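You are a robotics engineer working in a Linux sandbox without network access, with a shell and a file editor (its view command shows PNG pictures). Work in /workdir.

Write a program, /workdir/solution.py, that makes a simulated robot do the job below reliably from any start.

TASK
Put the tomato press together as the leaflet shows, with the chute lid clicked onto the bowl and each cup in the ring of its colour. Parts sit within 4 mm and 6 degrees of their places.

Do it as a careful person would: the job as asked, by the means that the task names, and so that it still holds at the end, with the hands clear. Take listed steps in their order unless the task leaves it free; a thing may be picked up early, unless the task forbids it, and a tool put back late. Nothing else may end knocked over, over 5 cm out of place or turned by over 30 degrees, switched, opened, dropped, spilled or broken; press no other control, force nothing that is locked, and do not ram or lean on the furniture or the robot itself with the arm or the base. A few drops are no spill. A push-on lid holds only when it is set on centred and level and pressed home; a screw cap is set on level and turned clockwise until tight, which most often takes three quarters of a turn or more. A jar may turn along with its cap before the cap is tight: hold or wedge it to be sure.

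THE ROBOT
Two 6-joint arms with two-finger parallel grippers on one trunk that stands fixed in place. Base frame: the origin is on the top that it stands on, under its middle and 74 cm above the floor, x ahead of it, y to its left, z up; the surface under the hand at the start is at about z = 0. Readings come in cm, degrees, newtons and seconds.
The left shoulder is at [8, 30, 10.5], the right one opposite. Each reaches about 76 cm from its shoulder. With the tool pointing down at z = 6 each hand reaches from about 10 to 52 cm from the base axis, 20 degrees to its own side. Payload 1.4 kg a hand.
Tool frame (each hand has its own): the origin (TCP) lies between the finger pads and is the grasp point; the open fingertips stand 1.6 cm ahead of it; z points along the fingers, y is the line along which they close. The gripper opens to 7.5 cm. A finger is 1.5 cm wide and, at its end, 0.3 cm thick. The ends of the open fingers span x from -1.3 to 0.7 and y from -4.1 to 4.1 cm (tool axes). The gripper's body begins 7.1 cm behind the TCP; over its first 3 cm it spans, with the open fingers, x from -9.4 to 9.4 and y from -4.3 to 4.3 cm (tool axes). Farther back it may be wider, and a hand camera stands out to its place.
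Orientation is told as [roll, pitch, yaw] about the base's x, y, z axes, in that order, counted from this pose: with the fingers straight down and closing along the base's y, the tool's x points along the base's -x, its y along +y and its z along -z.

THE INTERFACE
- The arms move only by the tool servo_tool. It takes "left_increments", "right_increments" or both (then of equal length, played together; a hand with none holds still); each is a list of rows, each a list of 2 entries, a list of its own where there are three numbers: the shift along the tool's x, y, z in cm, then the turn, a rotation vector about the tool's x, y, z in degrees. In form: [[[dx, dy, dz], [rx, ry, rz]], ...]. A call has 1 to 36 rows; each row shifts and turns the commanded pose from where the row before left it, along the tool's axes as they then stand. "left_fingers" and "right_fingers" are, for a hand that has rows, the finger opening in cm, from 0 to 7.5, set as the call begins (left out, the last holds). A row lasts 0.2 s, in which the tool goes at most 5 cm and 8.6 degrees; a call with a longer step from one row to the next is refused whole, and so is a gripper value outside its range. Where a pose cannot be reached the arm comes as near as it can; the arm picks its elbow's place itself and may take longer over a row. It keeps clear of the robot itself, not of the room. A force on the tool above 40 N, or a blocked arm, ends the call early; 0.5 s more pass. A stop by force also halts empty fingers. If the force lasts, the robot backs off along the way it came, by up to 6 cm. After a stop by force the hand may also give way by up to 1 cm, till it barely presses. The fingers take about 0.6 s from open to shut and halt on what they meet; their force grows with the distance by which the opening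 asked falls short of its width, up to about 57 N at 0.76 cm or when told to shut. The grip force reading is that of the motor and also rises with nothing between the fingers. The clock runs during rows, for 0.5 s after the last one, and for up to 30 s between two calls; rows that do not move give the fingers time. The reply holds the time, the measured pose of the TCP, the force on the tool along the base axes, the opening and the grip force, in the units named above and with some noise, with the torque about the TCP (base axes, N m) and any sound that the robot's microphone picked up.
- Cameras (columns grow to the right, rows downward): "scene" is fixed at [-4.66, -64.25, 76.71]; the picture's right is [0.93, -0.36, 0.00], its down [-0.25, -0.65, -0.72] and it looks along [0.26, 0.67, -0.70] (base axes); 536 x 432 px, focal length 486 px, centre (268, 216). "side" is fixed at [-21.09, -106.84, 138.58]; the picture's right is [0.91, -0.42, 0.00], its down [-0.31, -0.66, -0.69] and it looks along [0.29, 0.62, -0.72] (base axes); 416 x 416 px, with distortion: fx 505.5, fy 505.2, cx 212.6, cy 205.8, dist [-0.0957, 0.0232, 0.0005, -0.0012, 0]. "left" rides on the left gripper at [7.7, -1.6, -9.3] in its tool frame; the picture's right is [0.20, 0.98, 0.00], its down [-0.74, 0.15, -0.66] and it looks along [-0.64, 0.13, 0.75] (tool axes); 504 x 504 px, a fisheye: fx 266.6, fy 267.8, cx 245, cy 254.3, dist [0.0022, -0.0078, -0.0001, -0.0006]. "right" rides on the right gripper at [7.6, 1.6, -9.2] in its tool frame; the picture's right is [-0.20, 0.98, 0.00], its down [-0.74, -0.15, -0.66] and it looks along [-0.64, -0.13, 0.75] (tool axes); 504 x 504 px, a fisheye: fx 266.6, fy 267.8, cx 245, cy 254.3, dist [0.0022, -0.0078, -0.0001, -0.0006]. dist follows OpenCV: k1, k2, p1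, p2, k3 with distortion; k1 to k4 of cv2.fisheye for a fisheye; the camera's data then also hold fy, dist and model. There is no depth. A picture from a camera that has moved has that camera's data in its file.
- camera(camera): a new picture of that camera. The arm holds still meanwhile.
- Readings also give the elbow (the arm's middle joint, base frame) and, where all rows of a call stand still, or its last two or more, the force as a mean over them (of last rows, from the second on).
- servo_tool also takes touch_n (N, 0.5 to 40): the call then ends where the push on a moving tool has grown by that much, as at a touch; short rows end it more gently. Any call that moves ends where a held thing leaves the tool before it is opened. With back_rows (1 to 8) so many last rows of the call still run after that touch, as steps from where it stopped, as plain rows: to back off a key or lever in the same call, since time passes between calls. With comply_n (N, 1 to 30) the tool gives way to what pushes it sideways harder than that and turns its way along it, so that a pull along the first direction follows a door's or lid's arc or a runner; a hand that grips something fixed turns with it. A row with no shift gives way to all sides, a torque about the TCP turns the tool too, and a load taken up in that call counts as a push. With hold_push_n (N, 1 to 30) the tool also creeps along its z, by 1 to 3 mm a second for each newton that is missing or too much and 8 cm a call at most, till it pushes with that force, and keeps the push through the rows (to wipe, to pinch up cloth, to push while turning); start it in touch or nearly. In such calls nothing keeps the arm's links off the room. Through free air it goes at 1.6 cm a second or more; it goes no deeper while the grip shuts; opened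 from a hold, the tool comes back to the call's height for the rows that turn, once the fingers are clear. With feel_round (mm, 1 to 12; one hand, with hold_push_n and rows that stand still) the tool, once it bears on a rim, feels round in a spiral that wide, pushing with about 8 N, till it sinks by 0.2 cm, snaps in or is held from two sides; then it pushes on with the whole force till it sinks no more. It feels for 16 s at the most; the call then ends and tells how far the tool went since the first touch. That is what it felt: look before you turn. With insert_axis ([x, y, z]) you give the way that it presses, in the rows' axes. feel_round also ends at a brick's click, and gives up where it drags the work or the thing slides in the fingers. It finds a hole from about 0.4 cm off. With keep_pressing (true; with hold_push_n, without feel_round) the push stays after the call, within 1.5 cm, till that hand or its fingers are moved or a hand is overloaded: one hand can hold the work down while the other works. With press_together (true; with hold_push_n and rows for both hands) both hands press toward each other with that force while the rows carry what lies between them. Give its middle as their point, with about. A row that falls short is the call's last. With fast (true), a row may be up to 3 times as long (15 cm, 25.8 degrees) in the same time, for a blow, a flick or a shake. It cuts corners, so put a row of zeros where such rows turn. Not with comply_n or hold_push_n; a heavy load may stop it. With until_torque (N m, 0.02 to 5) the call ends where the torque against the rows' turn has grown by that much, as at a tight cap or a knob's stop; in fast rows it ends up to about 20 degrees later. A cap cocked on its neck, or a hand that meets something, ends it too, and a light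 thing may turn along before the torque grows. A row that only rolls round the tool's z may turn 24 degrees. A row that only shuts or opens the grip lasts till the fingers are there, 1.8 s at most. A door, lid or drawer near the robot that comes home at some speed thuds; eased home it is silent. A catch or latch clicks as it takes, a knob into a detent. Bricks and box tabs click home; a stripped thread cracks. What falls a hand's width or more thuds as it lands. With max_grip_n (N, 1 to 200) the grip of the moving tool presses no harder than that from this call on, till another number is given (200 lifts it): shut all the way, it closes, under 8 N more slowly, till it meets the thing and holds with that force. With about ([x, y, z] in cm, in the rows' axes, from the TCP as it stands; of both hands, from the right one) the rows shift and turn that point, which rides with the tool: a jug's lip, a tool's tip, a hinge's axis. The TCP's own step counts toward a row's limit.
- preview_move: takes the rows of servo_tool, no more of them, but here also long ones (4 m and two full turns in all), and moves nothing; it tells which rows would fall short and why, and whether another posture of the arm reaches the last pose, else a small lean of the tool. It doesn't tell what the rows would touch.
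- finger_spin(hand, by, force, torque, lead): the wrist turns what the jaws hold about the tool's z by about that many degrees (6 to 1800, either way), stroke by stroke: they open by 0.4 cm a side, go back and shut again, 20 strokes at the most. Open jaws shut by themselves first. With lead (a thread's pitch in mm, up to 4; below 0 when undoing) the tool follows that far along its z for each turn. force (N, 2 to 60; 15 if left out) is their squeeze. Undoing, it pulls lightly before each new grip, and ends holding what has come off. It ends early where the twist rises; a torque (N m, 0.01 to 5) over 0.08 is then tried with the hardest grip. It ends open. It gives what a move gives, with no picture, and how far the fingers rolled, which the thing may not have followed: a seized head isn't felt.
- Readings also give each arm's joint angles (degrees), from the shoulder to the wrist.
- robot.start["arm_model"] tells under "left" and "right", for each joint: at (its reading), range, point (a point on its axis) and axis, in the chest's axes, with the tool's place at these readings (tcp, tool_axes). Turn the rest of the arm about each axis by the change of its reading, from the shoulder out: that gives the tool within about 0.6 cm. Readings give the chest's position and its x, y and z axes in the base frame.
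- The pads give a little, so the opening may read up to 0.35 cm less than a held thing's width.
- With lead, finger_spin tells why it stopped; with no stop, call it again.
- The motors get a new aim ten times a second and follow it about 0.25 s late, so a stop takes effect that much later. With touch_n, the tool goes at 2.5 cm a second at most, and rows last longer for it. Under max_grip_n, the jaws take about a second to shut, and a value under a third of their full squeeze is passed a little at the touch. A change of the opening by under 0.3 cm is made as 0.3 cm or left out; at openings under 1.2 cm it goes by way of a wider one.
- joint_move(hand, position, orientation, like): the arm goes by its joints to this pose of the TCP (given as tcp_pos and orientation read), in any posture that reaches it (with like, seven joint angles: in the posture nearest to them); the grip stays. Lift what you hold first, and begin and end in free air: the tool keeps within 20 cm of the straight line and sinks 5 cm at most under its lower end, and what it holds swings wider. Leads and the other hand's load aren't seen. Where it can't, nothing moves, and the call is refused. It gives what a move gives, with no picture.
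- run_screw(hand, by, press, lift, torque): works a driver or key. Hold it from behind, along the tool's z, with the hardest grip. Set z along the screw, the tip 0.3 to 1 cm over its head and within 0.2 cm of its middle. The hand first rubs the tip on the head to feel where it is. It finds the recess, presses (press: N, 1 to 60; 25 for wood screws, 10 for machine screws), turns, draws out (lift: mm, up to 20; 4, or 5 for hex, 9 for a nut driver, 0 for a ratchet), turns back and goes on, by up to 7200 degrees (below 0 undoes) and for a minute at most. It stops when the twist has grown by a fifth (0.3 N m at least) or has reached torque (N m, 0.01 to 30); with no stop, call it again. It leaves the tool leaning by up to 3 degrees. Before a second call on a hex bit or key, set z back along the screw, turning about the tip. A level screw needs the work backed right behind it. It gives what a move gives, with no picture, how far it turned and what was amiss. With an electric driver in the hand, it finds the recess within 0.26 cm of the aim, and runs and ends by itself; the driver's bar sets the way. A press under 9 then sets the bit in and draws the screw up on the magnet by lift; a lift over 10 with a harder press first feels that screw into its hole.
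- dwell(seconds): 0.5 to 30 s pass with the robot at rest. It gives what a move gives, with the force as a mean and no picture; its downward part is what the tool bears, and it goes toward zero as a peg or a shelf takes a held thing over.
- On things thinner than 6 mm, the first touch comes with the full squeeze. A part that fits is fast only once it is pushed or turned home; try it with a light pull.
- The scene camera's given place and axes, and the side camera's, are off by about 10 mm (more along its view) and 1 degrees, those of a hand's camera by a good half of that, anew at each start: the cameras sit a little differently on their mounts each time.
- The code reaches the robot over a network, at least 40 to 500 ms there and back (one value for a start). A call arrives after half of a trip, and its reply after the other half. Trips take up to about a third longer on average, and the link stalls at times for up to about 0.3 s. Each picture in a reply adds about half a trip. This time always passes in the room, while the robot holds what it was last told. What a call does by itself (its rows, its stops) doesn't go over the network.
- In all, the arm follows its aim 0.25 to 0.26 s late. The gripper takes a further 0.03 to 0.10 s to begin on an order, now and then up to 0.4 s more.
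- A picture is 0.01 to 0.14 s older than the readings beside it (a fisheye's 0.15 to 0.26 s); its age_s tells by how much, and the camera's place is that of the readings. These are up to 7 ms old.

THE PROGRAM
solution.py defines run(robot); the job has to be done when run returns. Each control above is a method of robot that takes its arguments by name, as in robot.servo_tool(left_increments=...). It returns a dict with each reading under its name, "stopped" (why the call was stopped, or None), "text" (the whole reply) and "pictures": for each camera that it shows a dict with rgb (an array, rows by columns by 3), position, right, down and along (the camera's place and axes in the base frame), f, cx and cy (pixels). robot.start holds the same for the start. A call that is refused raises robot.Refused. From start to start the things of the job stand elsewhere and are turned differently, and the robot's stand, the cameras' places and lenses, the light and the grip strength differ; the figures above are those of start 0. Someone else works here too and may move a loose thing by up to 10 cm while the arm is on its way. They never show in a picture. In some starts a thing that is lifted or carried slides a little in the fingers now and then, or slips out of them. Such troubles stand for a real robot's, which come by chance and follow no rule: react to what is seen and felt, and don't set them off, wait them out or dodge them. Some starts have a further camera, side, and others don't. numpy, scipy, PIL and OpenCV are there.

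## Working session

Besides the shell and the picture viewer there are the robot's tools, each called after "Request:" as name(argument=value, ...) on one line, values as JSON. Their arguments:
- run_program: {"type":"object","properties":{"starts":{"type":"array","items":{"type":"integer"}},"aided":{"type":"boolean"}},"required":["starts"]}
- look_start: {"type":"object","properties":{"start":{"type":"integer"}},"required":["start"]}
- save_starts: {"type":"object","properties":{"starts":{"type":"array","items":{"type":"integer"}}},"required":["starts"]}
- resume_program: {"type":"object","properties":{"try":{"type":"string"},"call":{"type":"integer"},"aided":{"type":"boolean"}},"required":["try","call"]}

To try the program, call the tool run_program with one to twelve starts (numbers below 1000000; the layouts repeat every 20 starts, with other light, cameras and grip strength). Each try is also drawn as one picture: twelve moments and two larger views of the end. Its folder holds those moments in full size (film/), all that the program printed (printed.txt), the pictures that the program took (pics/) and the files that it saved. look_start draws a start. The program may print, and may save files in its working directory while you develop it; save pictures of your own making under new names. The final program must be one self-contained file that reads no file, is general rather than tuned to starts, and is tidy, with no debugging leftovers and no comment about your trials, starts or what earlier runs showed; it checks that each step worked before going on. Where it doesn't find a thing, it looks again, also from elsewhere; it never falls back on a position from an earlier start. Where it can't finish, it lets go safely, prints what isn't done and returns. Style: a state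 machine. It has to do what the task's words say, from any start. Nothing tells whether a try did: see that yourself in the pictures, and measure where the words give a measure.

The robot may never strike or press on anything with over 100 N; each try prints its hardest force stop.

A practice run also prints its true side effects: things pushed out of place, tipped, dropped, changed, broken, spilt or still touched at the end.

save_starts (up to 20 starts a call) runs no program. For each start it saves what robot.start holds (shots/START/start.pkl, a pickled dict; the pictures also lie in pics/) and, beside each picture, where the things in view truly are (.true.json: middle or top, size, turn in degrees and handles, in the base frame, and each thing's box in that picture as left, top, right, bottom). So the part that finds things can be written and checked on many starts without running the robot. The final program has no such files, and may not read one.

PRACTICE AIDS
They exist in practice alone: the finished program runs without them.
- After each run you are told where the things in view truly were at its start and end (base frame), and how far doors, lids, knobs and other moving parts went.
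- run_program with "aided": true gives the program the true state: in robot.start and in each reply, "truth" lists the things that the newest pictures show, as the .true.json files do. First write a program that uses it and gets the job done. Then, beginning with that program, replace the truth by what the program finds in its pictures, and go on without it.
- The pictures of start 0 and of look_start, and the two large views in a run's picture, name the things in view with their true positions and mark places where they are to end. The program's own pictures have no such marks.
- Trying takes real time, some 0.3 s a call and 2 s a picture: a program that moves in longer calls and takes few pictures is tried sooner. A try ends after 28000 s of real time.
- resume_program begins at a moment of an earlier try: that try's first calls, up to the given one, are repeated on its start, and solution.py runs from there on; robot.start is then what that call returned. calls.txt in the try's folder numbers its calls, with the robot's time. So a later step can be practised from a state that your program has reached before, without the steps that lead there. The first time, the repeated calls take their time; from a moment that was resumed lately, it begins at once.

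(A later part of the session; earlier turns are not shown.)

```bash
cd /workdir && cat src/i_plan.py src/h_arm.py
```

```text
# ---------------------------------------------------------------- grips and ways

TURNS = np.arange(0, 360, 10)
DROPS = np.array([0, 0.3, 0.5, 0.7, 0.9, 1.1])
UNEASY = np.array([110, np.inf, np.inf, np.inf, 70, 130])
STAND_OFF, HOVER, FAR, LEAST_ROOM = 3.5, 2.0, 4.0, 0.15


@dataclasses.dataclass
class Hold:
    """A way to hold a part."""

    lip: tuple          # radius and height of the edge that the fingers pass; at radius 0 they take it across
    depth: float        # how far they pass it
    width: float        # of what they hold
    gape: float         # how much wider than that they are opened
    tilts: tuple        # of the tool from the upright
    lean: float = 0     # of the wall that they hold
    shut: float = 0     # the opening asked for to hold it

    def stance(self, part):
        """The pose for which the part is gripped: its own, but a soft ring is taken as if it lay level."""
        if not self.shut:
            return part.world
        middle = shift(0, 0, part.height / 2)
        M = part.world @ middle
        return pose(turn_onto(M[:3, 2], UP) @ M[:3, :3], M[:3, 3]) @ inv(middle)

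    def grip(self, turn, side, tilt):
        """The tool's pose in the part's axes, and the way in which it comes off the part."""
        wall = rot_z(turn) @ rot_x(-side * self.lean)
        R = wall @ rot_y(-tilt) @ TOOL_DOWN
        tips = rot_z(turn) @ [0, side * self.lip[0], self.lip[1]]
        tips += wall @ [self.depth / 2 * math.tan(math.radians(tilt - 20)), 0, -self.depth]
        return pose(R, tips - R @ [-0.13, 0, 1.6]), wall[:, 2]


@dataclasses.dataclass
class Step:
    """A step of the leaflet."""

    part: str
    host: str           # what it sits on
    seat: np.ndarray    # its pose in the host's axes
    entry: float        # the height over the seat at which the narrow fit begins
    weight: float
    holds: list
    spares: tuple = ()  # further holds, good only for setting it aside
    period: int = 10    # it fits its seat at every so many degrees of turn
    play: float = 0     # how far it can turn either way in that fit
    clicks: bool = False
    aside: bool = False  # it is only set down on the table, to be taken anew

    def set_aside(self, base, place, period=10):
        """The step that sets the same part down at a pose on the table."""
        holds = [dataclasses.replace(hold, tilts=(-15, 0, 15, 30, 45)) for hold in (*self.holds, *self.spares)]
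        return Step(self.part, "base", inv(base.world) @ place, 0.5, self.weight, holds, period=period, aside=True)


def leaflet_steps(red_side):
    """The steps in their order; red_side is the side of the base (1 or -1) on which the red ring lies."""
    tilts = (10, 20, 30, 40, 50)
    cups = [Step(name, "base", shift(side * RING[0], RING[1], 0.45), 0.85, 0.5,
                 [Hold((3.26, 7.0), 1.6, 0.35, 2.0, (0, 10, 20, 30, 40), lean=3)])
            for name, side in (("red cup", red_side), ("green cup", -red_side))]
    return cups + [
        Step("bowl", "base", shift(0, 0, 9.9), 1.8, 1.6, [Hold((5.33, 6.2), 2.0, 0.4, 2.0, tilts)], period=360, play=1.8),
        Step("seal", "base", shift(0, 0, 10.4), 1.3, 0.1, [Hold((0, 1.15), 0.75, 4.44, 1.1, (11, 14, 18, 22), shut=4.2)],
             spares=(Hold((1.83, 1.15), 0.75, 0.7, 1.2, ()),)),
        Step("cage", "bowl", shift(0, 0, 0.5), 5.7, 0.6, [Hold((4.78, 6.38), 1.0, 0.4, 1.8, tilts)], period=60),
        Step("sieve", "bowl", shift(0, 0, 0.5), 1.2, 0.9, [Hold((4.22, 7.6), 1.2, 0.45, 1.8, tilts)]),
        Step("auger", "base", shift(0, 0, 11.75), 2.6, 0.9, [Hold((0, 7.4), 1.9, 1.52, 2.0, tilts)], period=60, play=10),
        Step("lid", "bowl", shift(0, 0, 5.4), 0.9, 1.0, [Hold((0, 8.5), 2.8, 4.86, 2.2, tilts + (60,))], clicks=True),
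        Step("funnel", "lid", shift(0, 0, 7.2), 1.3, 0.5, [Hold((5.18, 3.6), 1.8, 0.25, 1.7, (-20, 0, 20, 40), lean=48)]),
        Step("pusher", "lid", shift(0, 0, 4.25), 4.6, 1.0, [Hold((0, 7.9), 2.2, 2.56, 2.0, (30, 40, 50, 60))])]


def tucked(swing):
    """A posture that is high and near the shoulder, with the camera on the table."""
    return np.array([swing, -27, 100, 85, 90, 0], float)


def raised(M, by):
    return shift(0, 0, by) @ M


class Room:
    """What an arm has to keep clear of."""

    def __init__(self, scene, arm, other, other_posture):
        self.scene, self.arm = scene, arm
        self.solids = [(MAST, np.eye(4))] + [([s for s in t.solids if s.drawn or t.name not in TRAYS], t.world)
                                             for t in scene.known() if t.holder is not arm]
        self.load = [np.pad(apply(t.pose, t.points[::len(t.points) // 150 + 1]), ((0, 0), (0, 1)))
                     for t in scene.known() if t.holder is arm]
        hand = placed(other.true_tool(other_posture), gripper_balls(other.side, WIDE_OPEN))
        self.other = np.r_[self.links(other, other_posture), hand[hand[:, 3] > 0], hand[::7]] + [0, 0, 0, 2]

    @staticmethod
    def links(arm, q):
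        frames = link_frames(arm.side, q)
        return np.concatenate([placed(frames[k], balls) for k, balls in LINK_BALLS.items()], -2)

    def gaps(self, q, width, loaded=True):
        """For each posture, the room left to the table, to the other arm and to each thing, up to FAR."""
        hand = np.vstack([gripper_balls(self.arm.side, width), *(self.load if loaded else [])])
        balls = np.concatenate([placed(self.arm.true_tool(q), hand), self.links(self.arm, q)], 1)
        centres, radii = balls[..., :3].reshape(-1, 3), balls[..., 3].ravel()
        near = norm(centres - self.other[:, :3].mean(0), axis=1) < 40
        to_arm = np.full(len(centres), np.inf)
        to_arm[near] = (cdist(centres[near], self.other[:, :3]) - self.other[:, 3]).min(1)
        gaps = [centres[:, 2] - 0.3, to_arm] + [distance_to(s, M, centres, FAR + radii) for s, M in self.solids]
        return np.minimum((np.array(gaps) - radii).reshape(len(gaps), len(q), -1).min(2), FAR).T

    def strain(self, tools, width, least=LEAST_ROOM):
        """For rows of tool poses, the cost of each pose: it grows near the joints' limits and near things.

        It is infinite for the whole row where one of its poses is out of reach."""
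        q = self.arm.posture_for(tools)
        reached = norm((self.arm.true_tool(q) - tools)[..., :3, 3], axis=-1) < 0.1
        slack = np.where(reached, leeway(q), -1)
        cost = 4 * np.exp(-np.maximum(slack, 0) / 5) + (((q - [0, 0, 0, 0, 90, 0]) / UNEASY) ** 2).sum(-1)
        fine = slack.min(1) > 1
        cost[~fine] = np.inf
        if fine.any():
            gaps = self.gaps(q[fine].reshape(-1, 6), width, loaded=False).reshape(fine.sum(), q.shape[1], -1)
            cost[fine] += np.where(gaps.min(2) > least, 5 * np.exp(-gaps / 0.7).sum(2), np.inf)
        return cost

    def detours(self, q, backs=(0, 7)):
        """Postures over this one, and between it and the tucked one."""
        tool, out = forward(self.arm.side, q), [tucked(q[0]), (q + tucked(q[0])) / 2]
        across = rot_z(-self.arm.side * q[0])[:, 1]
        for rise, back in itertools.product((2.5, 5, 8, 12, 17), backs):
            for pitch in (0, 10, 20, 30, 40):
                higher = pose(rot(-pitch * across) @ tool[:3, :3], tool[:3, 3] + rise * UP - back * np.cross(across, UP))
                if leeway(inverse(self.arm.side, higher)) > 1:
                    out.append(inverse(self.arm.side, higher))
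                    break
        return out

    def route(self, goal, width, margin):
        """The postures that lead the arm clear of everything to goal, or None."""
        side, nodes = self.arm.side, [self.arm.q] + self.detours(self.arm.q)
        first = len(nodes)
        nodes += self.detours(goal) + [goal]
        ends = np.array([nodes[0], goal])
        end_gaps, end_places = self.gaps(ends, width), forward(side, ends)[:, :3, 3]

        @functools.cache
        def length(i, j):
            return way_length(side, nodes[i], nodes[j])

        @functools.cache
        def clear(i, j):
            q = np.linspace(nodes[i], nodes[j], int(length(i, j) / 1.5) + 2)
            away = cdist(forward(side, q)[:, :3, 3], end_places)[..., None]
            needed = np.minimum(end_gaps - 0.3 * np.abs(end_gaps) - 0.15 + 0.06 * margin * away, margin).min(1)
            return all((self.gaps(q[some], width) > needed[some]).all() for some in (np.s_[1::4], np.s_[:]))

        last = len(nodes) - 1
        ways = [(0, last)] + [(0, k, last) for k in range(1, last)]
        ways += [(0, i, j, last) for i in range(1, first) for j in range(first, last)]
        for way in sorted(ways, key=lambda w: sum(length(*leg) + 4 for leg in zip(w, w[1:]))):
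            if all(clear(*leg) for leg in sorted(zip(way, way[1:]), key=lambda leg: length(*leg))):
                return [nodes[k] for k in way[1:]]
        return None


@dataclasses.dataclass
class Plan:
    arm: Arm
    hold: Hold
    grip: np.ndarray    # the tool's pose in the part's axes
    away: np.ndarray    # the way off the part, in its axes
    turn: float         # of the part on its seat
    drop: float         # the height over the seat at which it is let go
    cost: float

    def before(self, part, distance):
        """The tool's pose when its fingers are that far off the part."""
        return self.hold.stance(part) @ shift(*self.away * (self.hold.depth + distance)) @ self.grip

    def on(self, part):
        """The tool's pose when it holds the part."""
        return self.hold.stance(part) @ self.grip


def seat_of(scene, step):
    return scene.things[step.host].world @ step.seat


def hover_height(scene, step):
    """How high over its seat a part is clear of all that stands round the seat."""
    part, seat = scene.things[step.part], seat_of(scene, step)[:3, 3]
    points = np.concatenate([apply(t.world, t.points) for t in scene.known() if t is not part])
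    under = norm((points - seat)[:, :2], axis=1) < part.foot + 0.3
    return max(points[under, 2].max(initial=0) - seat[2] + 0.3, step.entry) + HOVER


def put_costs(room, step, hold, grips, least=LEAST_ROOM):
    """For tool poses in the seat's axes: what it costs to set the part down so, and from what height it drops."""
    heights = np.r_[DROPS, np.linspace(DROPS[-1], hover_height(room.scene, step), 4)[1:]]
    lifts = np.array([shift(0, 0, h) for h in heights])
    strain = room.strain(seat_of(room.scene, step) @ lifts @ grips[:, None], hold.width + 0.6, least)
    costs = np.maximum.accumulate(strain[:, ::-1], axis=1)[:, ::-1][:, :len(DROPS)] + 2.5 * DROPS
    return costs.min(1), DROPS[costs.argmin(1)]


def best_plan(room, step, shunned=(), near=None):
    """The grip with which this arm can best take the part where it stands, and set it on its seat.

    Grips like the shunned ones cost more, and so do those far from the tool's pose near."""
    part, best = room.scene.things[step.part], None
    fits = (TURNS - TURNS[:, None]) % step.period == 0
    for hold in step.holds:
        for tilt, side in itertools.product(hold.tilts, (-1, 1) if hold.lip[0] else (1,)):
            grips, aways = (np.array(v) for v in zip(*(hold.grip(turn, side, tilt) for turn in TURNS)))
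            backs = np.array([[shift(*away * d) for d in (0, hold.depth, hold.depth + STAND_OFF)] for away in aways])
            tools = hold.stance(part) @ backs @ grips[:, None]
            take = room.strain(tools, hold.width + hold.gape).max(1) + abs(tilt - 25) / 40
            for earlier in shunned:
                take += 3 * np.exp(-norm((grips - earlier)[:, :3, :3], axis=(1, 2)) / 0.5)
            if near is not None:
                take += np.minimum(norm((tools[:, -1] - near) * [4, 4, 4, 0.5], axis=(1, 2)), 2.5)
            if take.min() >= (best.cost if best else np.inf):
                continue
            put, drops = put_costs(room, step, hold, grips)
            costs = np.where(fits, take[:, None] + put, np.inf)
            i, j = np.unravel_index(costs.argmin(), costs.shape)
            if costs[i, j] < (best.cost if best else np.inf):
                best = Plan(room.arm, hold, grips[i], aways[i], TURNS[j] - TURNS[i], drops[j], costs[i, j])
    return best


def plan_as_held(room, step, plan):
    """The plan again, for the way in which the part truly sits in the fingers; None if it can't be set down so."""
    turns = (plan.turn + TURNS)[TURNS % step.period == 0]
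    grips = spin(2, turns) @ inv(room.scene.things[step.part].pose)
    put, drops = put_costs(room, step, plan.hold, grips, least=-0.1)
    put += np.minimum(np.abs(wrap(turns - plan.turn)) / 20, 1.5)
    k = put.argmin()
    return dataclasses.replace(plan, turn=turns[k], drop=drops[k]) if np.isfinite(put[k]) else None


def free_places(scene, part, count):
    """Level, roomy places among the things, and at a handy distance from a shoulder, for a part to stand on."""
    things = [t for t in scene.known() if t is not part]
    bounds = ConvexHull(np.concatenate([apply(t.world, t.points)[:, :2] for t in things])).equations
    places = TABLE[::37]
    places = places[(places @ bounds[:, :2].T + bounds[:, 2]).max(1) < -part.foot]
    places = np.c_[places, np.zeros(len(places))]
    for tray in (t for t in things if t.name in TRAYS):
        places[np.abs(apply(inv(tray.world), places))[:, :2].max(1) < tray.foot, 2] = part.stands_at
    R = rot_z(heading(scene.base.world[:, 0]))
    outline = part.points[::len(part.points) // 80 + 1] @ R.T
    points = (places[:, None] + outline).reshape(-1, 3)
    rooms = [distance_to([s for s in t.solids if s.drawn], t.world, points, 3).reshape(len(places), -1).min(1)
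             + 1.5 * (t.name in TRAYS) for t in things]
    rooms = np.min(rooms, axis=0)
    to_shoulders = cdist(places[:, :2], [(6, 30), (6, -30)])
    worth = rooms - np.abs(to_shoulders - 36).min(1) / 6 - np.maximum(to_shoulders.max(1) - 55, 0) / 15
    chosen = []
    for k in np.argsort(-worth):
        if rooms[k] > 2 and len(chosen) < count and all(norm(places[k] - p) > 8 for p in chosen):
            chosen.append(places[k])
    return [pose(R, p) for p in chosen]
# ---------------------------------------------------------------- moving an arm

ROWS_A_CALL = 36
WIDE_OPEN = 7.5
STIFFNESS = np.array([140.0, 140, 140, 20, 20, 20])  # N cm a degree
# Degrees by which each joint lags: always, by friction, by the hand's weight, by the friction under that weight.
LAG = np.array([[0, 0.36, 0, 0], [0, 0.1, -0.1, 0.85], [0, 0.3, -0.1, 0.5],
                [0.1, 0.66, -1.5, 0.75], [0, 0.58, -1.5, 0.75], [0, 0.52, 0, 0]])


class Stopped(Exception):
    """A move that should have gone through free air did not."""


def camera_pose(picture):
    u, _, vt = np.linalg.svd(np.array([picture[k] for k in ("right", "down", "along")]).T)
    return pose(u @ vt, picture["position"])


class Arm(ArmModel):
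    """An arm whose soft joints are led by as much as their friction and their load hold them back."""

    def __init__(self, robot, name, belief):
        super().__init__(name, belief)
        self.robot = robot
        self.read(robot.start)
        self.aim = forward(self.side, self.q)
        self.drawn_mount = inv(self.aim) @ camera_pose(robot.start["pictures"][name])
        self.lag, self.lag_spread = LAG.copy(), np.tile(sigmas(0.4, 0.1, 0.2, 0.1), (6, 1, 1))
        self.weight, self.weight_at, self.heard = 0.0, np.zeros(3), ""

    def read(self, reply):
        roll, pitch, yaw = reply[self.name + "_orientation"]
        tool = pose(rot_z(yaw) @ rot_y(pitch) @ rot_x(roll) @ TOOL_DOWN, reply[self.name + "_tcp_pos"])
        self.q, self.width = inverse(self.side, tool), reply[self.name + "_gripper_width"]

    def look(self):
        picture = self.robot.camera(camera=self.name)["pictures"][self.name]
        self.q = inverse(self.side, camera_pose(picture) @ inv(self.drawn_mount))
        self.loosen()
        return View(picture)

    def command(self, tools, fingers=None):
        """Sends the aim through these poses, a row or more for each; tells why it stopped, if it did."""
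        rows = []
        for tool in tools:
            whole = gap(self.aim, tool)
            count = int(max(norm(whole[:3]) / 4.8, norm(whole[3:]) / 8.3)) + 1
            for left in range(count, 0, -1):
                step = gap(self.aim, blend(self.aim, tool, 1 / left)).round(6)
                rows.append([step[:3].tolist(), step[3:].tolist()])
                self.aim = nudge(self.aim, step)
        options = {} if fingers is None else {self.name + "_fingers": float(min(fingers, WIDE_OPEN))}
        for k in range(0, len(rows), ROWS_A_CALL):
            reply = self.robot.servo_tool(**{self.name + "_increments": rows[k:k + ROWS_A_CALL]}, **options)
            self.read(reply)
            self.heard += reply["text"].partition("heard:")[2].partition("\n")[0]
            if reply["stopped"] or "out of reach" in reply["text"]:
                self.aim = forward(self.side, self.q)
                self.doubt_lag(0.5)
                return reply["stopped"] or "out of reach"
        return None

    def doubt_lag(self, by):
        self.lag_spread[:, 0, 0] += by ** 2

    def follow(self, postures, free=True, push=0.0, fingers=None):
        """Takes the joints through these readings, a row each, while it pushes down with that force.

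        In free air it learns how they lag."""
        postures = np.array(postures)
        steps, senses = np.diff(np.vstack([self.q, postures]), axis=0), [np.zeros(6)]
        for step in steps:
            senses.append(np.clip(senses[-1] + step / 0.12, -1, 1))
        sense, pull = np.array(senses[1:]), weight_pull(self.side, postures) / 30
        causes = np.stack([np.ones_like(pull), sense, pull, sense * np.abs(pull)], -1)
        load = (push - self.weight) * weight_pull(self.side, postures, self.weight_at) / STIFFNESS
        aims = np.clip(postures + (causes * self.lag).sum(-1) + load, LOW - 1.5, HIGH + 1.5)
        stopped = self.command(forward(self.side, np.r_[aims, aims[-1:]]), fingers)
        if stopped:
            raise Stopped(stopped)
        if free:
            self.doubt_lag(0.05 + 0.004 * np.abs(steps.sum(0)).max())
            self.learn_lag(causes[-1], postures[-1] - self.q, 0.2 + 0.08 * np.abs(steps).max())

    def learn_lag(self, causes, short, noise):
        for k in np.flatnonzero(np.abs(causes[:, 1]) == 1):
            h, P = causes[k], self.lag_spread[k]
            gain = P @ h / (h @ P @ h + noise ** 2)
            self.lag[k] += gain * np.clip(short[k], -1, 1)
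            self.lag_spread[k] = P - np.outer(gain, h @ P)

    def travel(self, way, speed=3.0, fingers=None):
        """Goes by the joints through some postures, easing from one to the next."""
        postures, start = [], self.q
        for goal in way:
            s = np.linspace(0, 1, int(1.5 * way_length(self.side, start, goal) / speed) + 3)[1:, None]
            postures += list(start + (goal - start) * s * s * (3 - 2 * s))
            start = goal
        self.follow(postures, fingers=fingers)
        if np.abs(self.q - way[-1]).max() > 2.5:
            self.align_aim(way[-1])

    def align_aim(self, q):
        """Sets the aim anew, at a posture close by."""
        tool = forward(self.side, q)
        angles = Rotation.from_matrix(tool[:3, :3] @ TOOL_DOWN).as_euler("xyz", degrees=True)
        try:
            self.read(self.robot.joint_move(hand=self.name, position=tool[:3, 3].tolist(),
                                            orientation=angles.tolist(), like=np.insert(q, 2, 0).tolist()))
        except self.robot.Refused as refusal:
            raise Stopped(str(refusal)) from refusal
        self.aim, self.lag[:, 0] = tool, LAG[:, 0]
        self.doubt_lag(0.2)

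    def glide(self, *goals, speed=0.6, **options):
        """Takes the tool along straight lines through poses that it is truly to have."""
        tools = [self.world]
        for goal in goals:
            start, way = tools[-1], gap(tools[-1], goal)
            count = int(max(norm(way[:3]), norm(way[3:]) / 3) / speed) + (2 if len(goals) == 1 else 1)
            tools += [blend(start, goal, k / count) for k in range(1, count + 1)]
        self.follow(self.posture_for(np.array(tools[1:])), **options)

    def settle(self, goal, point, within, tries=4):
        """Glides to a pose, and again until a point that rides with the tool is that close to its place."""
        for _ in range(tries):
            off = apply(self.world, point) - apply(goal, point)
            if norm(off * [1, 1, 0.3]) < within and norm(gap(self.world, goal)[3:]) < 1.2:
                return
            self.glide(goal)

    def set_fingers(self, opening):
        self.command([self.aim], opening)
        self.doubt_lag(0.2)


def way_length(side, a, b):
    """About how far the hand goes between two postures, with its turn counted in."""
    tools = forward(side, np.linspace(a, b, 4))
    return max(norm(np.diff(tools[:, :3, 3], axis=0), axis=1).sum(),
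               norm(rotvec(inv(tools[0]) @ tools[-1])) / 1.7, np.abs(a - b).max() / 2)
```

```bash
cd /workdir && cat src/g_scene.py src/d_parts.py
```

```text
# ---------------------------------------------------------------- finding and following the things

#        name: shape, order, colour (mean and spread of brightness, red over green, yellow over blue)
LOOKS = {
    "green cup": (cup_shape, 0, ((3.8, -0.6, 0.28), (0.5, 0.2, 0.12))),
    "red cup": (cup_shape, 0, ((3.7, 1.2, 0.72), (0.6, 0.35, 0.25))),
    "base": (base_shape, 1, ((4.75, 0.03, 0.13), (0.4, 0.04, 0.04))),
    "bowl": (bowl_shape, 1, ((4.4, -0.07, -0.035), (0.3, 0.04, 0.04))),
    "funnel": (funnel_shape, 0, ((4.1, 0.95, 0.57), (0.4, 0.27, 0.18))),
    "lid": (lid_shape, 0, ((4.7, -0.045, -0.025), (0.3, 0.04, 0.04))),
    "sieve": (sieve_shape, 0, ((4.25, -0.04, 0.01), (0.45, 0.06, 0.05))),
    "cage": (cage_shape, 6, ((4.75, 0.03, 0.13), (0.35, 0.05, 0.04))),
    "pusher": (pusher_shape, 0, ((3.5, -0.03, -0.01), (0.3, 0.07, 0.05))),
    "auger": (auger_shape, 2, ((3.85, 0.31, 0.45), (0.35, 0.08, 0.16))),
    "seal": (seal_shape, 0, ((4.0, -0.48, -0.66), (0.45, 0.12, 0.16))),
    "green tray": (tray_shape, 2, ((4.4, -0.18, 0.045), (0.3, 0.04, 0.04))),
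    "white tray": (tray_shape, 2, ((4.9, 0.04, 0.06), (0.35, 0.04, 0.04))),
}
TRAYS = ("green tray", "white tray")
TABLE = np.stack(np.meshgrid(np.arange(-4, 60, 0.6), np.arange(-85, 85, 0.6)), -1).reshape(-1, 2)
MAST = [Lathe([(0, 0), (5.2, 0), (5.2, 5), (0, 5)], drawn=False),
        Lathe([(0, 0), (3, 0), (3, 90), (0, 90)], pose(rot_y(-12), (0, 0, 4)), drawn=False)]
STANDING = sigmas(0.7, 0.7, 0.2, 0.15, 0.15, 5)
GOOD_FIT, FAIR_FIT, LEAST_EDGES = 0.6, 0.5, 14


def visible(view, points, blockers):
    """Those of the points, in the camera's axes, that the picture shows."""
    points = points[view.usable[view.index(view.project(points))] > 0]
    for solids, at in blockers:
        points = points[first_hit(solids, at, np.zeros(3), points) > 1]
    return points


def colour_share(view, thing, M, blockers):
    """How well the colour goes with the thing where it would show at pose M, and what share of it would."""
    step = len(thing.points) // 200 + 1
    points, normals = apply(M, thing.points[::step]), thing.normals[::step] @ M[:3, :3].T
    points = (points + 0.05 * normals)[(unit(-points) * normals).sum(1) > 0.2]
    points = points[first_hit(thing.shape, M, np.zeros(3), points) > 1]
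    shown = visible(view, points, blockers)
    likeness = view.likeness(thing.colour)[view.index(view.project(shown))]
    return likeness.sum() / max(len(shown), 1), len(shown) / max(len(points), 1)


class Hunt:
    """A search of the whole table, in one picture, for a thing that stands upright on it."""

    def __init__(self, view, camera, thing, blockers):
        self.view, self.thing, self.eye, self.to_camera = view, thing, camera[:3, 3], inv(camera)
        self.rng, self.outlines = np.random.default_rng(0), {}
        self.free = view.usable.copy()
        for solid in blockers[0][0]:
            corners = view.project(apply(blockers[0][1], solid.points))
            cv2.fillConvexPoly(self.free, cv2.convexHull(corners.astype(np.int32)), 0)
        self.likeness = view.likeness(thing.colour) * self.free

    def bearing(self, places):
        return np.degrees(np.arctan2(self.eye[1] - places[:, 1], self.eye[0] - places[:, 0]))

    def pixels(self, places, points):
        """Where these points of the thing would show, for each of its places (x, y, turn)."""
        M = spin(2, places[:, 2])
        M[:, :2, 3], M[:, 2, 3] = places[:, :2], self.thing.stands_at
        M = (self.to_camera @ M).astype(np.float32)
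        return self.view.project(points.astype(np.float32) @ M[:, :3, :3].swapaxes(1, 2) + M[:, None, :3, 3])

    def colour(self, places, count):
        points = self.thing.points[np.linspace(0, len(self.thing.points) - 1, count).astype(int)]
        at = self.view.index(self.pixels(places, points))
        return self.likeness[at].sum(1) / np.maximum(self.free[at].sum(1), 0.5 * count)

    def outline(self, far, bearing):
        """Edge points, and points just beyond them, as they show from that far and that side."""
        if (far, bearing) not in self.outlines:
            eye = rot_z(bearing) @ [far, 0, self.eye[2]]
            p, t, n, there, _ = all_edges(self.thing.shape, eye)
            k = np.flatnonzero(there)
            k = k[::len(k) // 250 + 1]
            k = k[first_hit(self.thing.shape, np.eye(4), eye, p[k] + 0.04 * n[k] - eye) > 1]
            k = k[np.linspace(0, len(k) - 1, 70).astype(int)]
            self.outlines[far, bearing] = np.stack([p[k], p[k] + 0.05 * t[k]])
        return self.outlines[far, bearing]

    def edges(self, places, level):
        far = 8 * np.rint(norm(places[:, :2] - self.eye[:2], axis=1) / 8) + 0.1
        bearing = 30 * np.rint((self.bearing(places) - places[:, 2]) % (360 / (self.thing.order or 360)) / 30)
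        keys, which = np.unique(np.c_[far, bearing], axis=0, return_inverse=True)
        value = np.zeros(len(places))
        for k, key in enumerate(keys):
            at, beyond = (self.pixels(places[which == k], p) for p in self.outline(*key))
            index = self.view.index(at)
            seen = self.view.edge_maps()[level][(bin_of((beyond - at)[..., ::-1] * [-1, 1]), *index)]
            value[which == k] = (seen * self.free[index]).sum(1) / np.maximum(self.free[index].sum(1), 45)
        return value * BLURS[level]

    def turned(self, places):
        """The places with their turns brought into one period; a round thing faces the eye."""
        order, bearing = self.thing.order, self.bearing(places)
        places[:, 2] = bearing - ((bearing - places[:, 2]) % (360 / order) if order else 0)
        return places

    def best_places(self, allowed, count):
        places = self.turned(np.c_[allowed, self.rng.uniform(0, 360, len(allowed))])
        places = places[self.colour(places, 12) > 0.25]
        places = places[self.rng.permutation(len(places))[:4000]]
        lever = np.array([1, 1, math.radians(self.thing.radius) if self.thing.order else 0])
        for level, step in ((0, 0.1 * self.thing.radius), (0, 0.05 * self.thing.radius), (1, 0.2), (1, 0)):
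            if not len(places):
                return []
            value = self.edges(places, level) + 0.5 * self.colour(places, 40)
            order, kept = np.argsort(-value)[:500], []
            while len(order) and len(kept) < (24 if step > 0.2 else 8 if step else count):
                kept.append(places[order[0]])
                order = order[norm((places[order] - kept[-1]) * lever, axis=1) > max(2 * step, 1.0)]
            places = np.array(kept)
            if step:
                more = np.repeat(places, 50, 0) + self.rng.normal(size=(50 * len(kept), 3)) * step / (lever + 1e-9)
                places = self.turned(np.r_[places, more])
        return [pose(rot_z(a), (x, y, self.thing.stands_at)) for x, y, a in places]


class Scene:
    """All that the hands' cameras have told of the things."""

    def __init__(self, belief):
        self.belief = belief
        self.things = {name: Thing(name, shape(), colour, order) for name, (shape, order, colour) in LOOKS.items()}
        self.base, self.red_side = self.things["base"], 0.0

    def known(self):
        return [thing for thing in self.things.values() if thing.pose is not None]

    def put(self, thing, holder, world, spread):
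        """The thing now rides with this holder, at that pose within that covariance."""
        thing.holder, thing.pose = holder, world if holder is None else inv(holder.world) @ world
        thing.solids, thing.forms = thing.shape, [thing.shape]
        self.belief.reset(thing, spread)

    def doubt(self, thing, spread):
        self.belief.fade(self.belief.rows[thing], 1.0, spread)

    def blockers(self, arm, thing):
        to_camera = inv(arm.camera)
        return [(finger_shape(round(arm.width, 1)), inv(arm.mount))] + [
            (other.solids, to_camera @ other.world) for other in self.known() if other is not thing]

    @staticmethod
    def sight(arm, world):
        """A pose in the camera's axes, and the terms of the error that the arm adds to it."""
        M = inv(arm.camera) @ world
        return M, [(member, -J) for member, J in arm.terms(world)] + arm.mount_terms(M)

    def fit_fingers(self, arm, view):
        M = inv(arm.mount)
        terms = arm.mount_terms(M)
        fit = locate(view, finger_shape(round(arm.width, 2)), M, self.belief.spread(terms), tries=5)
        if fit.score > GOOD_FIT:
            self.belief.learn(terms, M, fit)

    def follow(self, arm, view, thing, doubt=None):
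        """Fits a known thing to a picture: True if it is there, False if not, None if the picture can't tell.

        With a doubt, the thing may have moved by that covariance since it was last seen."""
        (M, terms), blockers = self.sight(arm, thing.world), self.blockers(arm, thing)
        terms += thing.terms(thing.world)
        spread = self.belief.spread(terms) + FIT_FLOOR
        turns = (-24, -16, -8, 8, 16, 24) if thing.features and spread[5, 5] > 7 ** 2 else ()
        fits = [(locate(view, form, M, spread, blockers, turns=turns), form) for form in thing.forms]
        fit, thing.solids = max(fits, key=lambda pair: pair[0].score)
        if doubt is not None and fit.score < 0.7:
            moved = locate(view, thing.solids, M, spread + doubt, blockers, tries=5)
            if moved.score > max(fit.score + 0.08, FAIR_FIT) and moved.count > LEAST_EDGES:
                self.doubt(thing, doubt)
                fit = moved
        return self.accept(arm, view, thing, fit, thing.floor)

    def accept(self, arm, view, thing, fit, floor):
        if fit.count < LEAST_EDGES:
            return None
        if fit.score < FAIR_FIT:
            return False
        M, terms = self.sight(arm, thing.world)
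        self.belief.learn(terms + thing.terms(thing.world), M, fit, floor)
        if thing is self.base:
            self.read_rings(arm, view)
        else:
            self.find_turn(arm, view, thing)
        return True

    def find(self, arm, view, thing, within=np.inf):
        """Looks for a thing all over the table, or that near its last place; tells whether it was found."""
        places = self.open_places(thing)
        if within < np.inf:
            places = places[norm(places - thing.world[:2, 3], axis=1) < within]
        blockers, found = self.blockers(arm, thing), []
        standing = STANDING * (np.diag([1, 1, 0.01, 1, 1, 1]) if thing.stands_at == 0 else 1)
        for world in Hunt(view, arm.camera, thing, blockers).best_places(places, 3):
            M, terms = self.sight(arm, world)
            fit = locate(view, thing.shape, M, self.belief.spread(terms) + standing, blockers, swarm=600)
            found.append((fit, *colour_share(view, thing, fit.pose, blockers), world))
        if not found:
            return False
        fit, colour, share, world = max(found, key=lambda f: f[0].score + 0.3 * f[1])
        if fit.score < GOOD_FIT or colour < 0.55 or fit.count < 30 or (share < 0.6 and fit.count < 170):
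            return False
        self.put(thing, None, world, standing)
        thing.turn_proof = 0
        return self.accept(arm, view, thing, fit, thing.floor + sigmas(0, 0, 0, 0, 0, 5))

    def open_places(self, thing):
        """The places on the table where the thing could stand."""
        places = TABLE[norm(TABLE, axis=1) > 4 + thing.foot]
        for other in self.known():
            if other is not thing and other.holder is None and (other.name in TRAYS) == (thing.name in TRAYS):
                places = places[norm(places - other.pose[:2, 3], axis=1) > 0.8 * (thing.foot + other.foot)]
        return places

    def find_turn(self, arm, view, thing):
        """Tries every turn of a nearly round thing about its axis, unless an earlier picture has settled it."""
        if not thing.features or thing.turn_proof > 6 or thing.holder is not None:
            return
        M = inv(arm.camera) @ thing.world
        blockers = self.blockers(arm, thing) + [(thing.body, M)]
        turns, merits = np.arange(0, 360 / thing.order, 3), []
        for turn in turns:
            o = Outline(view, thing.features, M @ pose(rot_z(turn)), blockers)
            merits.append((view.agreement(o.pixels, o.normals, 1.5) - 0.35) @ o.weight if len(o.ids) else 0)
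        merits, best = np.array(merits), turns[np.argmax(merits)]
        proof = merits.max() - merits[np.abs(wrap((turns - best) * thing.order)) > 25].max()
        if proof > thing.turn_proof:
            thing.turn_proof = proof
            self.belief.turn(thing, wrap(best * thing.order) / thing.order, 3)

    def read_rings(self, arm, view):
        """Gathers on which side of the base the red ring lies: it is the redder one."""
        circle = Lathe.revolve([[3.7, 0.05]], np.linspace(0, 2 * np.pi, 40))
        for side in (-1, 1):
            points = apply(inv(arm.camera) @ self.base.world, circle + RING * [side, 1, 1])
            points = visible(view, points, self.blockers(arm, None))
            self.red_side += side * view.tints[view.index(view.project(points))][:, 1].sum()
# ---------------------------------------------------------------- the things of the job
# Each has its origin in the middle of its foot. The base has its own on the shaft's axis, y toward the posts.

RING = np.array([5.77, -9.43, 1.26])


def base_shape():
    housing = [(0, 1.26), (6.49, 1.26), (5.92, 8.86), (5.55, 9.9), (1.38, 9.9), (1.38, 11.5), (1.18, 11.72),
               (0.63, 11.72), (0.63, 14.34), (0.27, 15.0), (0, 15.0)]
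    solids = [Lathe(housing, soft=(2, 5, 6)),
              prism([(x, y - 3.0) for x, y in rounded(10.55, 11.05, 3.14, 4)], (0.45, 1.26))]
    for s in (-1, 1):
        solids += [disc(r, pose(None, RING * [s, 1, 1])) for r in (3.9, 3.49, 3.23)]
        solids.append(box((0.74 * s, 1.69 * s), (5.93, 7.59), (9.92, 11.68)))
    return solids + [box((-1.7, 1.7), (5.5, 7.6), (1.26, 9.9), drawn=False)]


def cup_shape():
    return [Lathe([(0, 0), (2.88, 0), (3.03, 0.15), (3.36, 7.0), (3.16, 7.0), (2.86, 0.33), (0, 0.33)], soft=(1, 2))]


def bowl_shape():
    wall = [(1.46, 0), (5.27, 0), (5.5, 0.23), (5.5, 6.2), (5.15, 6.2), (5.15, 0.5), (1.46, 0.5)]
    spouts = [Lathe([(0, 0), (0.66, 0), (0.66, 3.73), (0, 3.73)],
                    pose(rot_z(a)) @ pose(rot_y(100.3), (5.4, 0, 1.75)), soft=(1,)) for a in (-122, -58)]
    return [Lathe(wall, soft=(1, 2)), *spouts, box((-0.55, 0.55), (5.45, 7.2), (0.2, 1.5))]


def seal_shape():
    return [Lathe([(1.45, 0), (2.22, 0), (2.2, 0.8), (1.99, 1.15), (1.45, 1.15)], soft=(2,))]


def cage_shape():
    rings = [Lathe([(4.58, 5.56), (4.97, 5.56), (4.97, 6.38), (4.58, 6.38)]),
             Lathe([(3.97, 0), (5.07, 0), (5.07, 0.47), (3.97, 0.47)])]
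    return rings + [box((4.56, 4.89), (-0.38, 0.38), (0.47, 5.56), pose(rot_z(a))) for a in range(0, 360, 60)]


def sieve_shape():
    return [Lathe([(2.47, 0), (3.08, 0), (3.08, 0.42), (3.41, 0.42), (4.38, 6.65), (4.43, 6.65), (4.43, 7.6),
                   (4.01, 7.6), (4.01, 6.65), (3.08, 0.43), (2.47, 0.43)], soft=(4, 5))]


def auger_shape():
    core = [(0, 0), (2.55, 0), (2.55, 2.89), (1.68, 4.62), (0.76, 4.99), (0.76, 7.27), (0.63, 7.4), (0, 7.4)]
    flights = [Rib(helix([(2.57, 0.46), (2.57, 3.16), (2.01, 4.22)], a, a + 468), 0.285) for a in (0, 180)]
    return [Lathe(core, soft=(2, 5)), *flights]


def lid_shape():
    return [Lathe([(5.53, 0), (5.8, 0), (5.78, 3.03), (5.46, 3.45), (2.43, 3.45), (2.43, 8.5), (2.03, 8.5),
                   (2.03, 3.1), (5.53, 2.8)], hard=(2, 3))]


def funnel_shape():
    return [Lathe([(2.55, 0), (2.85, 0), (2.85, 1.33), (5.38, 3.6), (4.98, 3.6), (2.81, 1.58), (2.12, 1.58),
                   (2.12, 1.28), (2.55, 1.28)])]


def pusher_shape():
    return [Lathe([(0, 0), (1.62, 0), (1.92, 0.3), (1.92, 4.59), (2.53, 4.59), (2.53, 4.99), (1.28, 4.99),
                   (1.28, 7.66), (1.04, 7.9), (0, 7.9)], soft=(1, 2, 7, 8))]


def tray_shape():
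    outer, inner = rounded(15.5, 15.0, 1.6, 1), rounded(15.05, 14.55, 1.3, 1)
    rim = [prism([outer[k - 1], outer[k], inner[k], inner[k - 1]], (0.2, 1.2)) for k in range(len(outer))]
    return rim + [box((-14.6, 14.6), (-14.1, 14.1), (0, 0.3), drawn=False)]


@functools.lru_cache(64)
def finger_shape(width):
    """The gripper in tool axes at this opening; only the fingers' long edges and tips are drawn."""
    solids = [box((-9, 0.1), (-4.6, 4.6), (-20, -6.3), drawn=False)]
    for s in (-1, 1):
        tip, kink, knee = ([(x, s * (width / 2 + y), z) for x in xs for y in ys] for xs, ys, z in FINGER)
        for piece in (Hull(tip + kink), Hull(kink + knee)):
            piece.keep_edges((np.abs(piece.tangents[:, 2]) > 0.1) | (piece.points[:, 2] > 1))
            solids.append(piece)
        solids.append(box((-6, 0.7), (s * (width / 2 + 0.2), s * (width / 2 + 2.3)), (-7.5, -4.86), drawn=False))
    return solids


FINGER = (((0.48, -0.74), (0, 0.25), 1.6), ((0.65, -3.12), (0.07, 0.64), -1.25), ((0.7, -6.0), (0.23, 2.09), -4.85))
```

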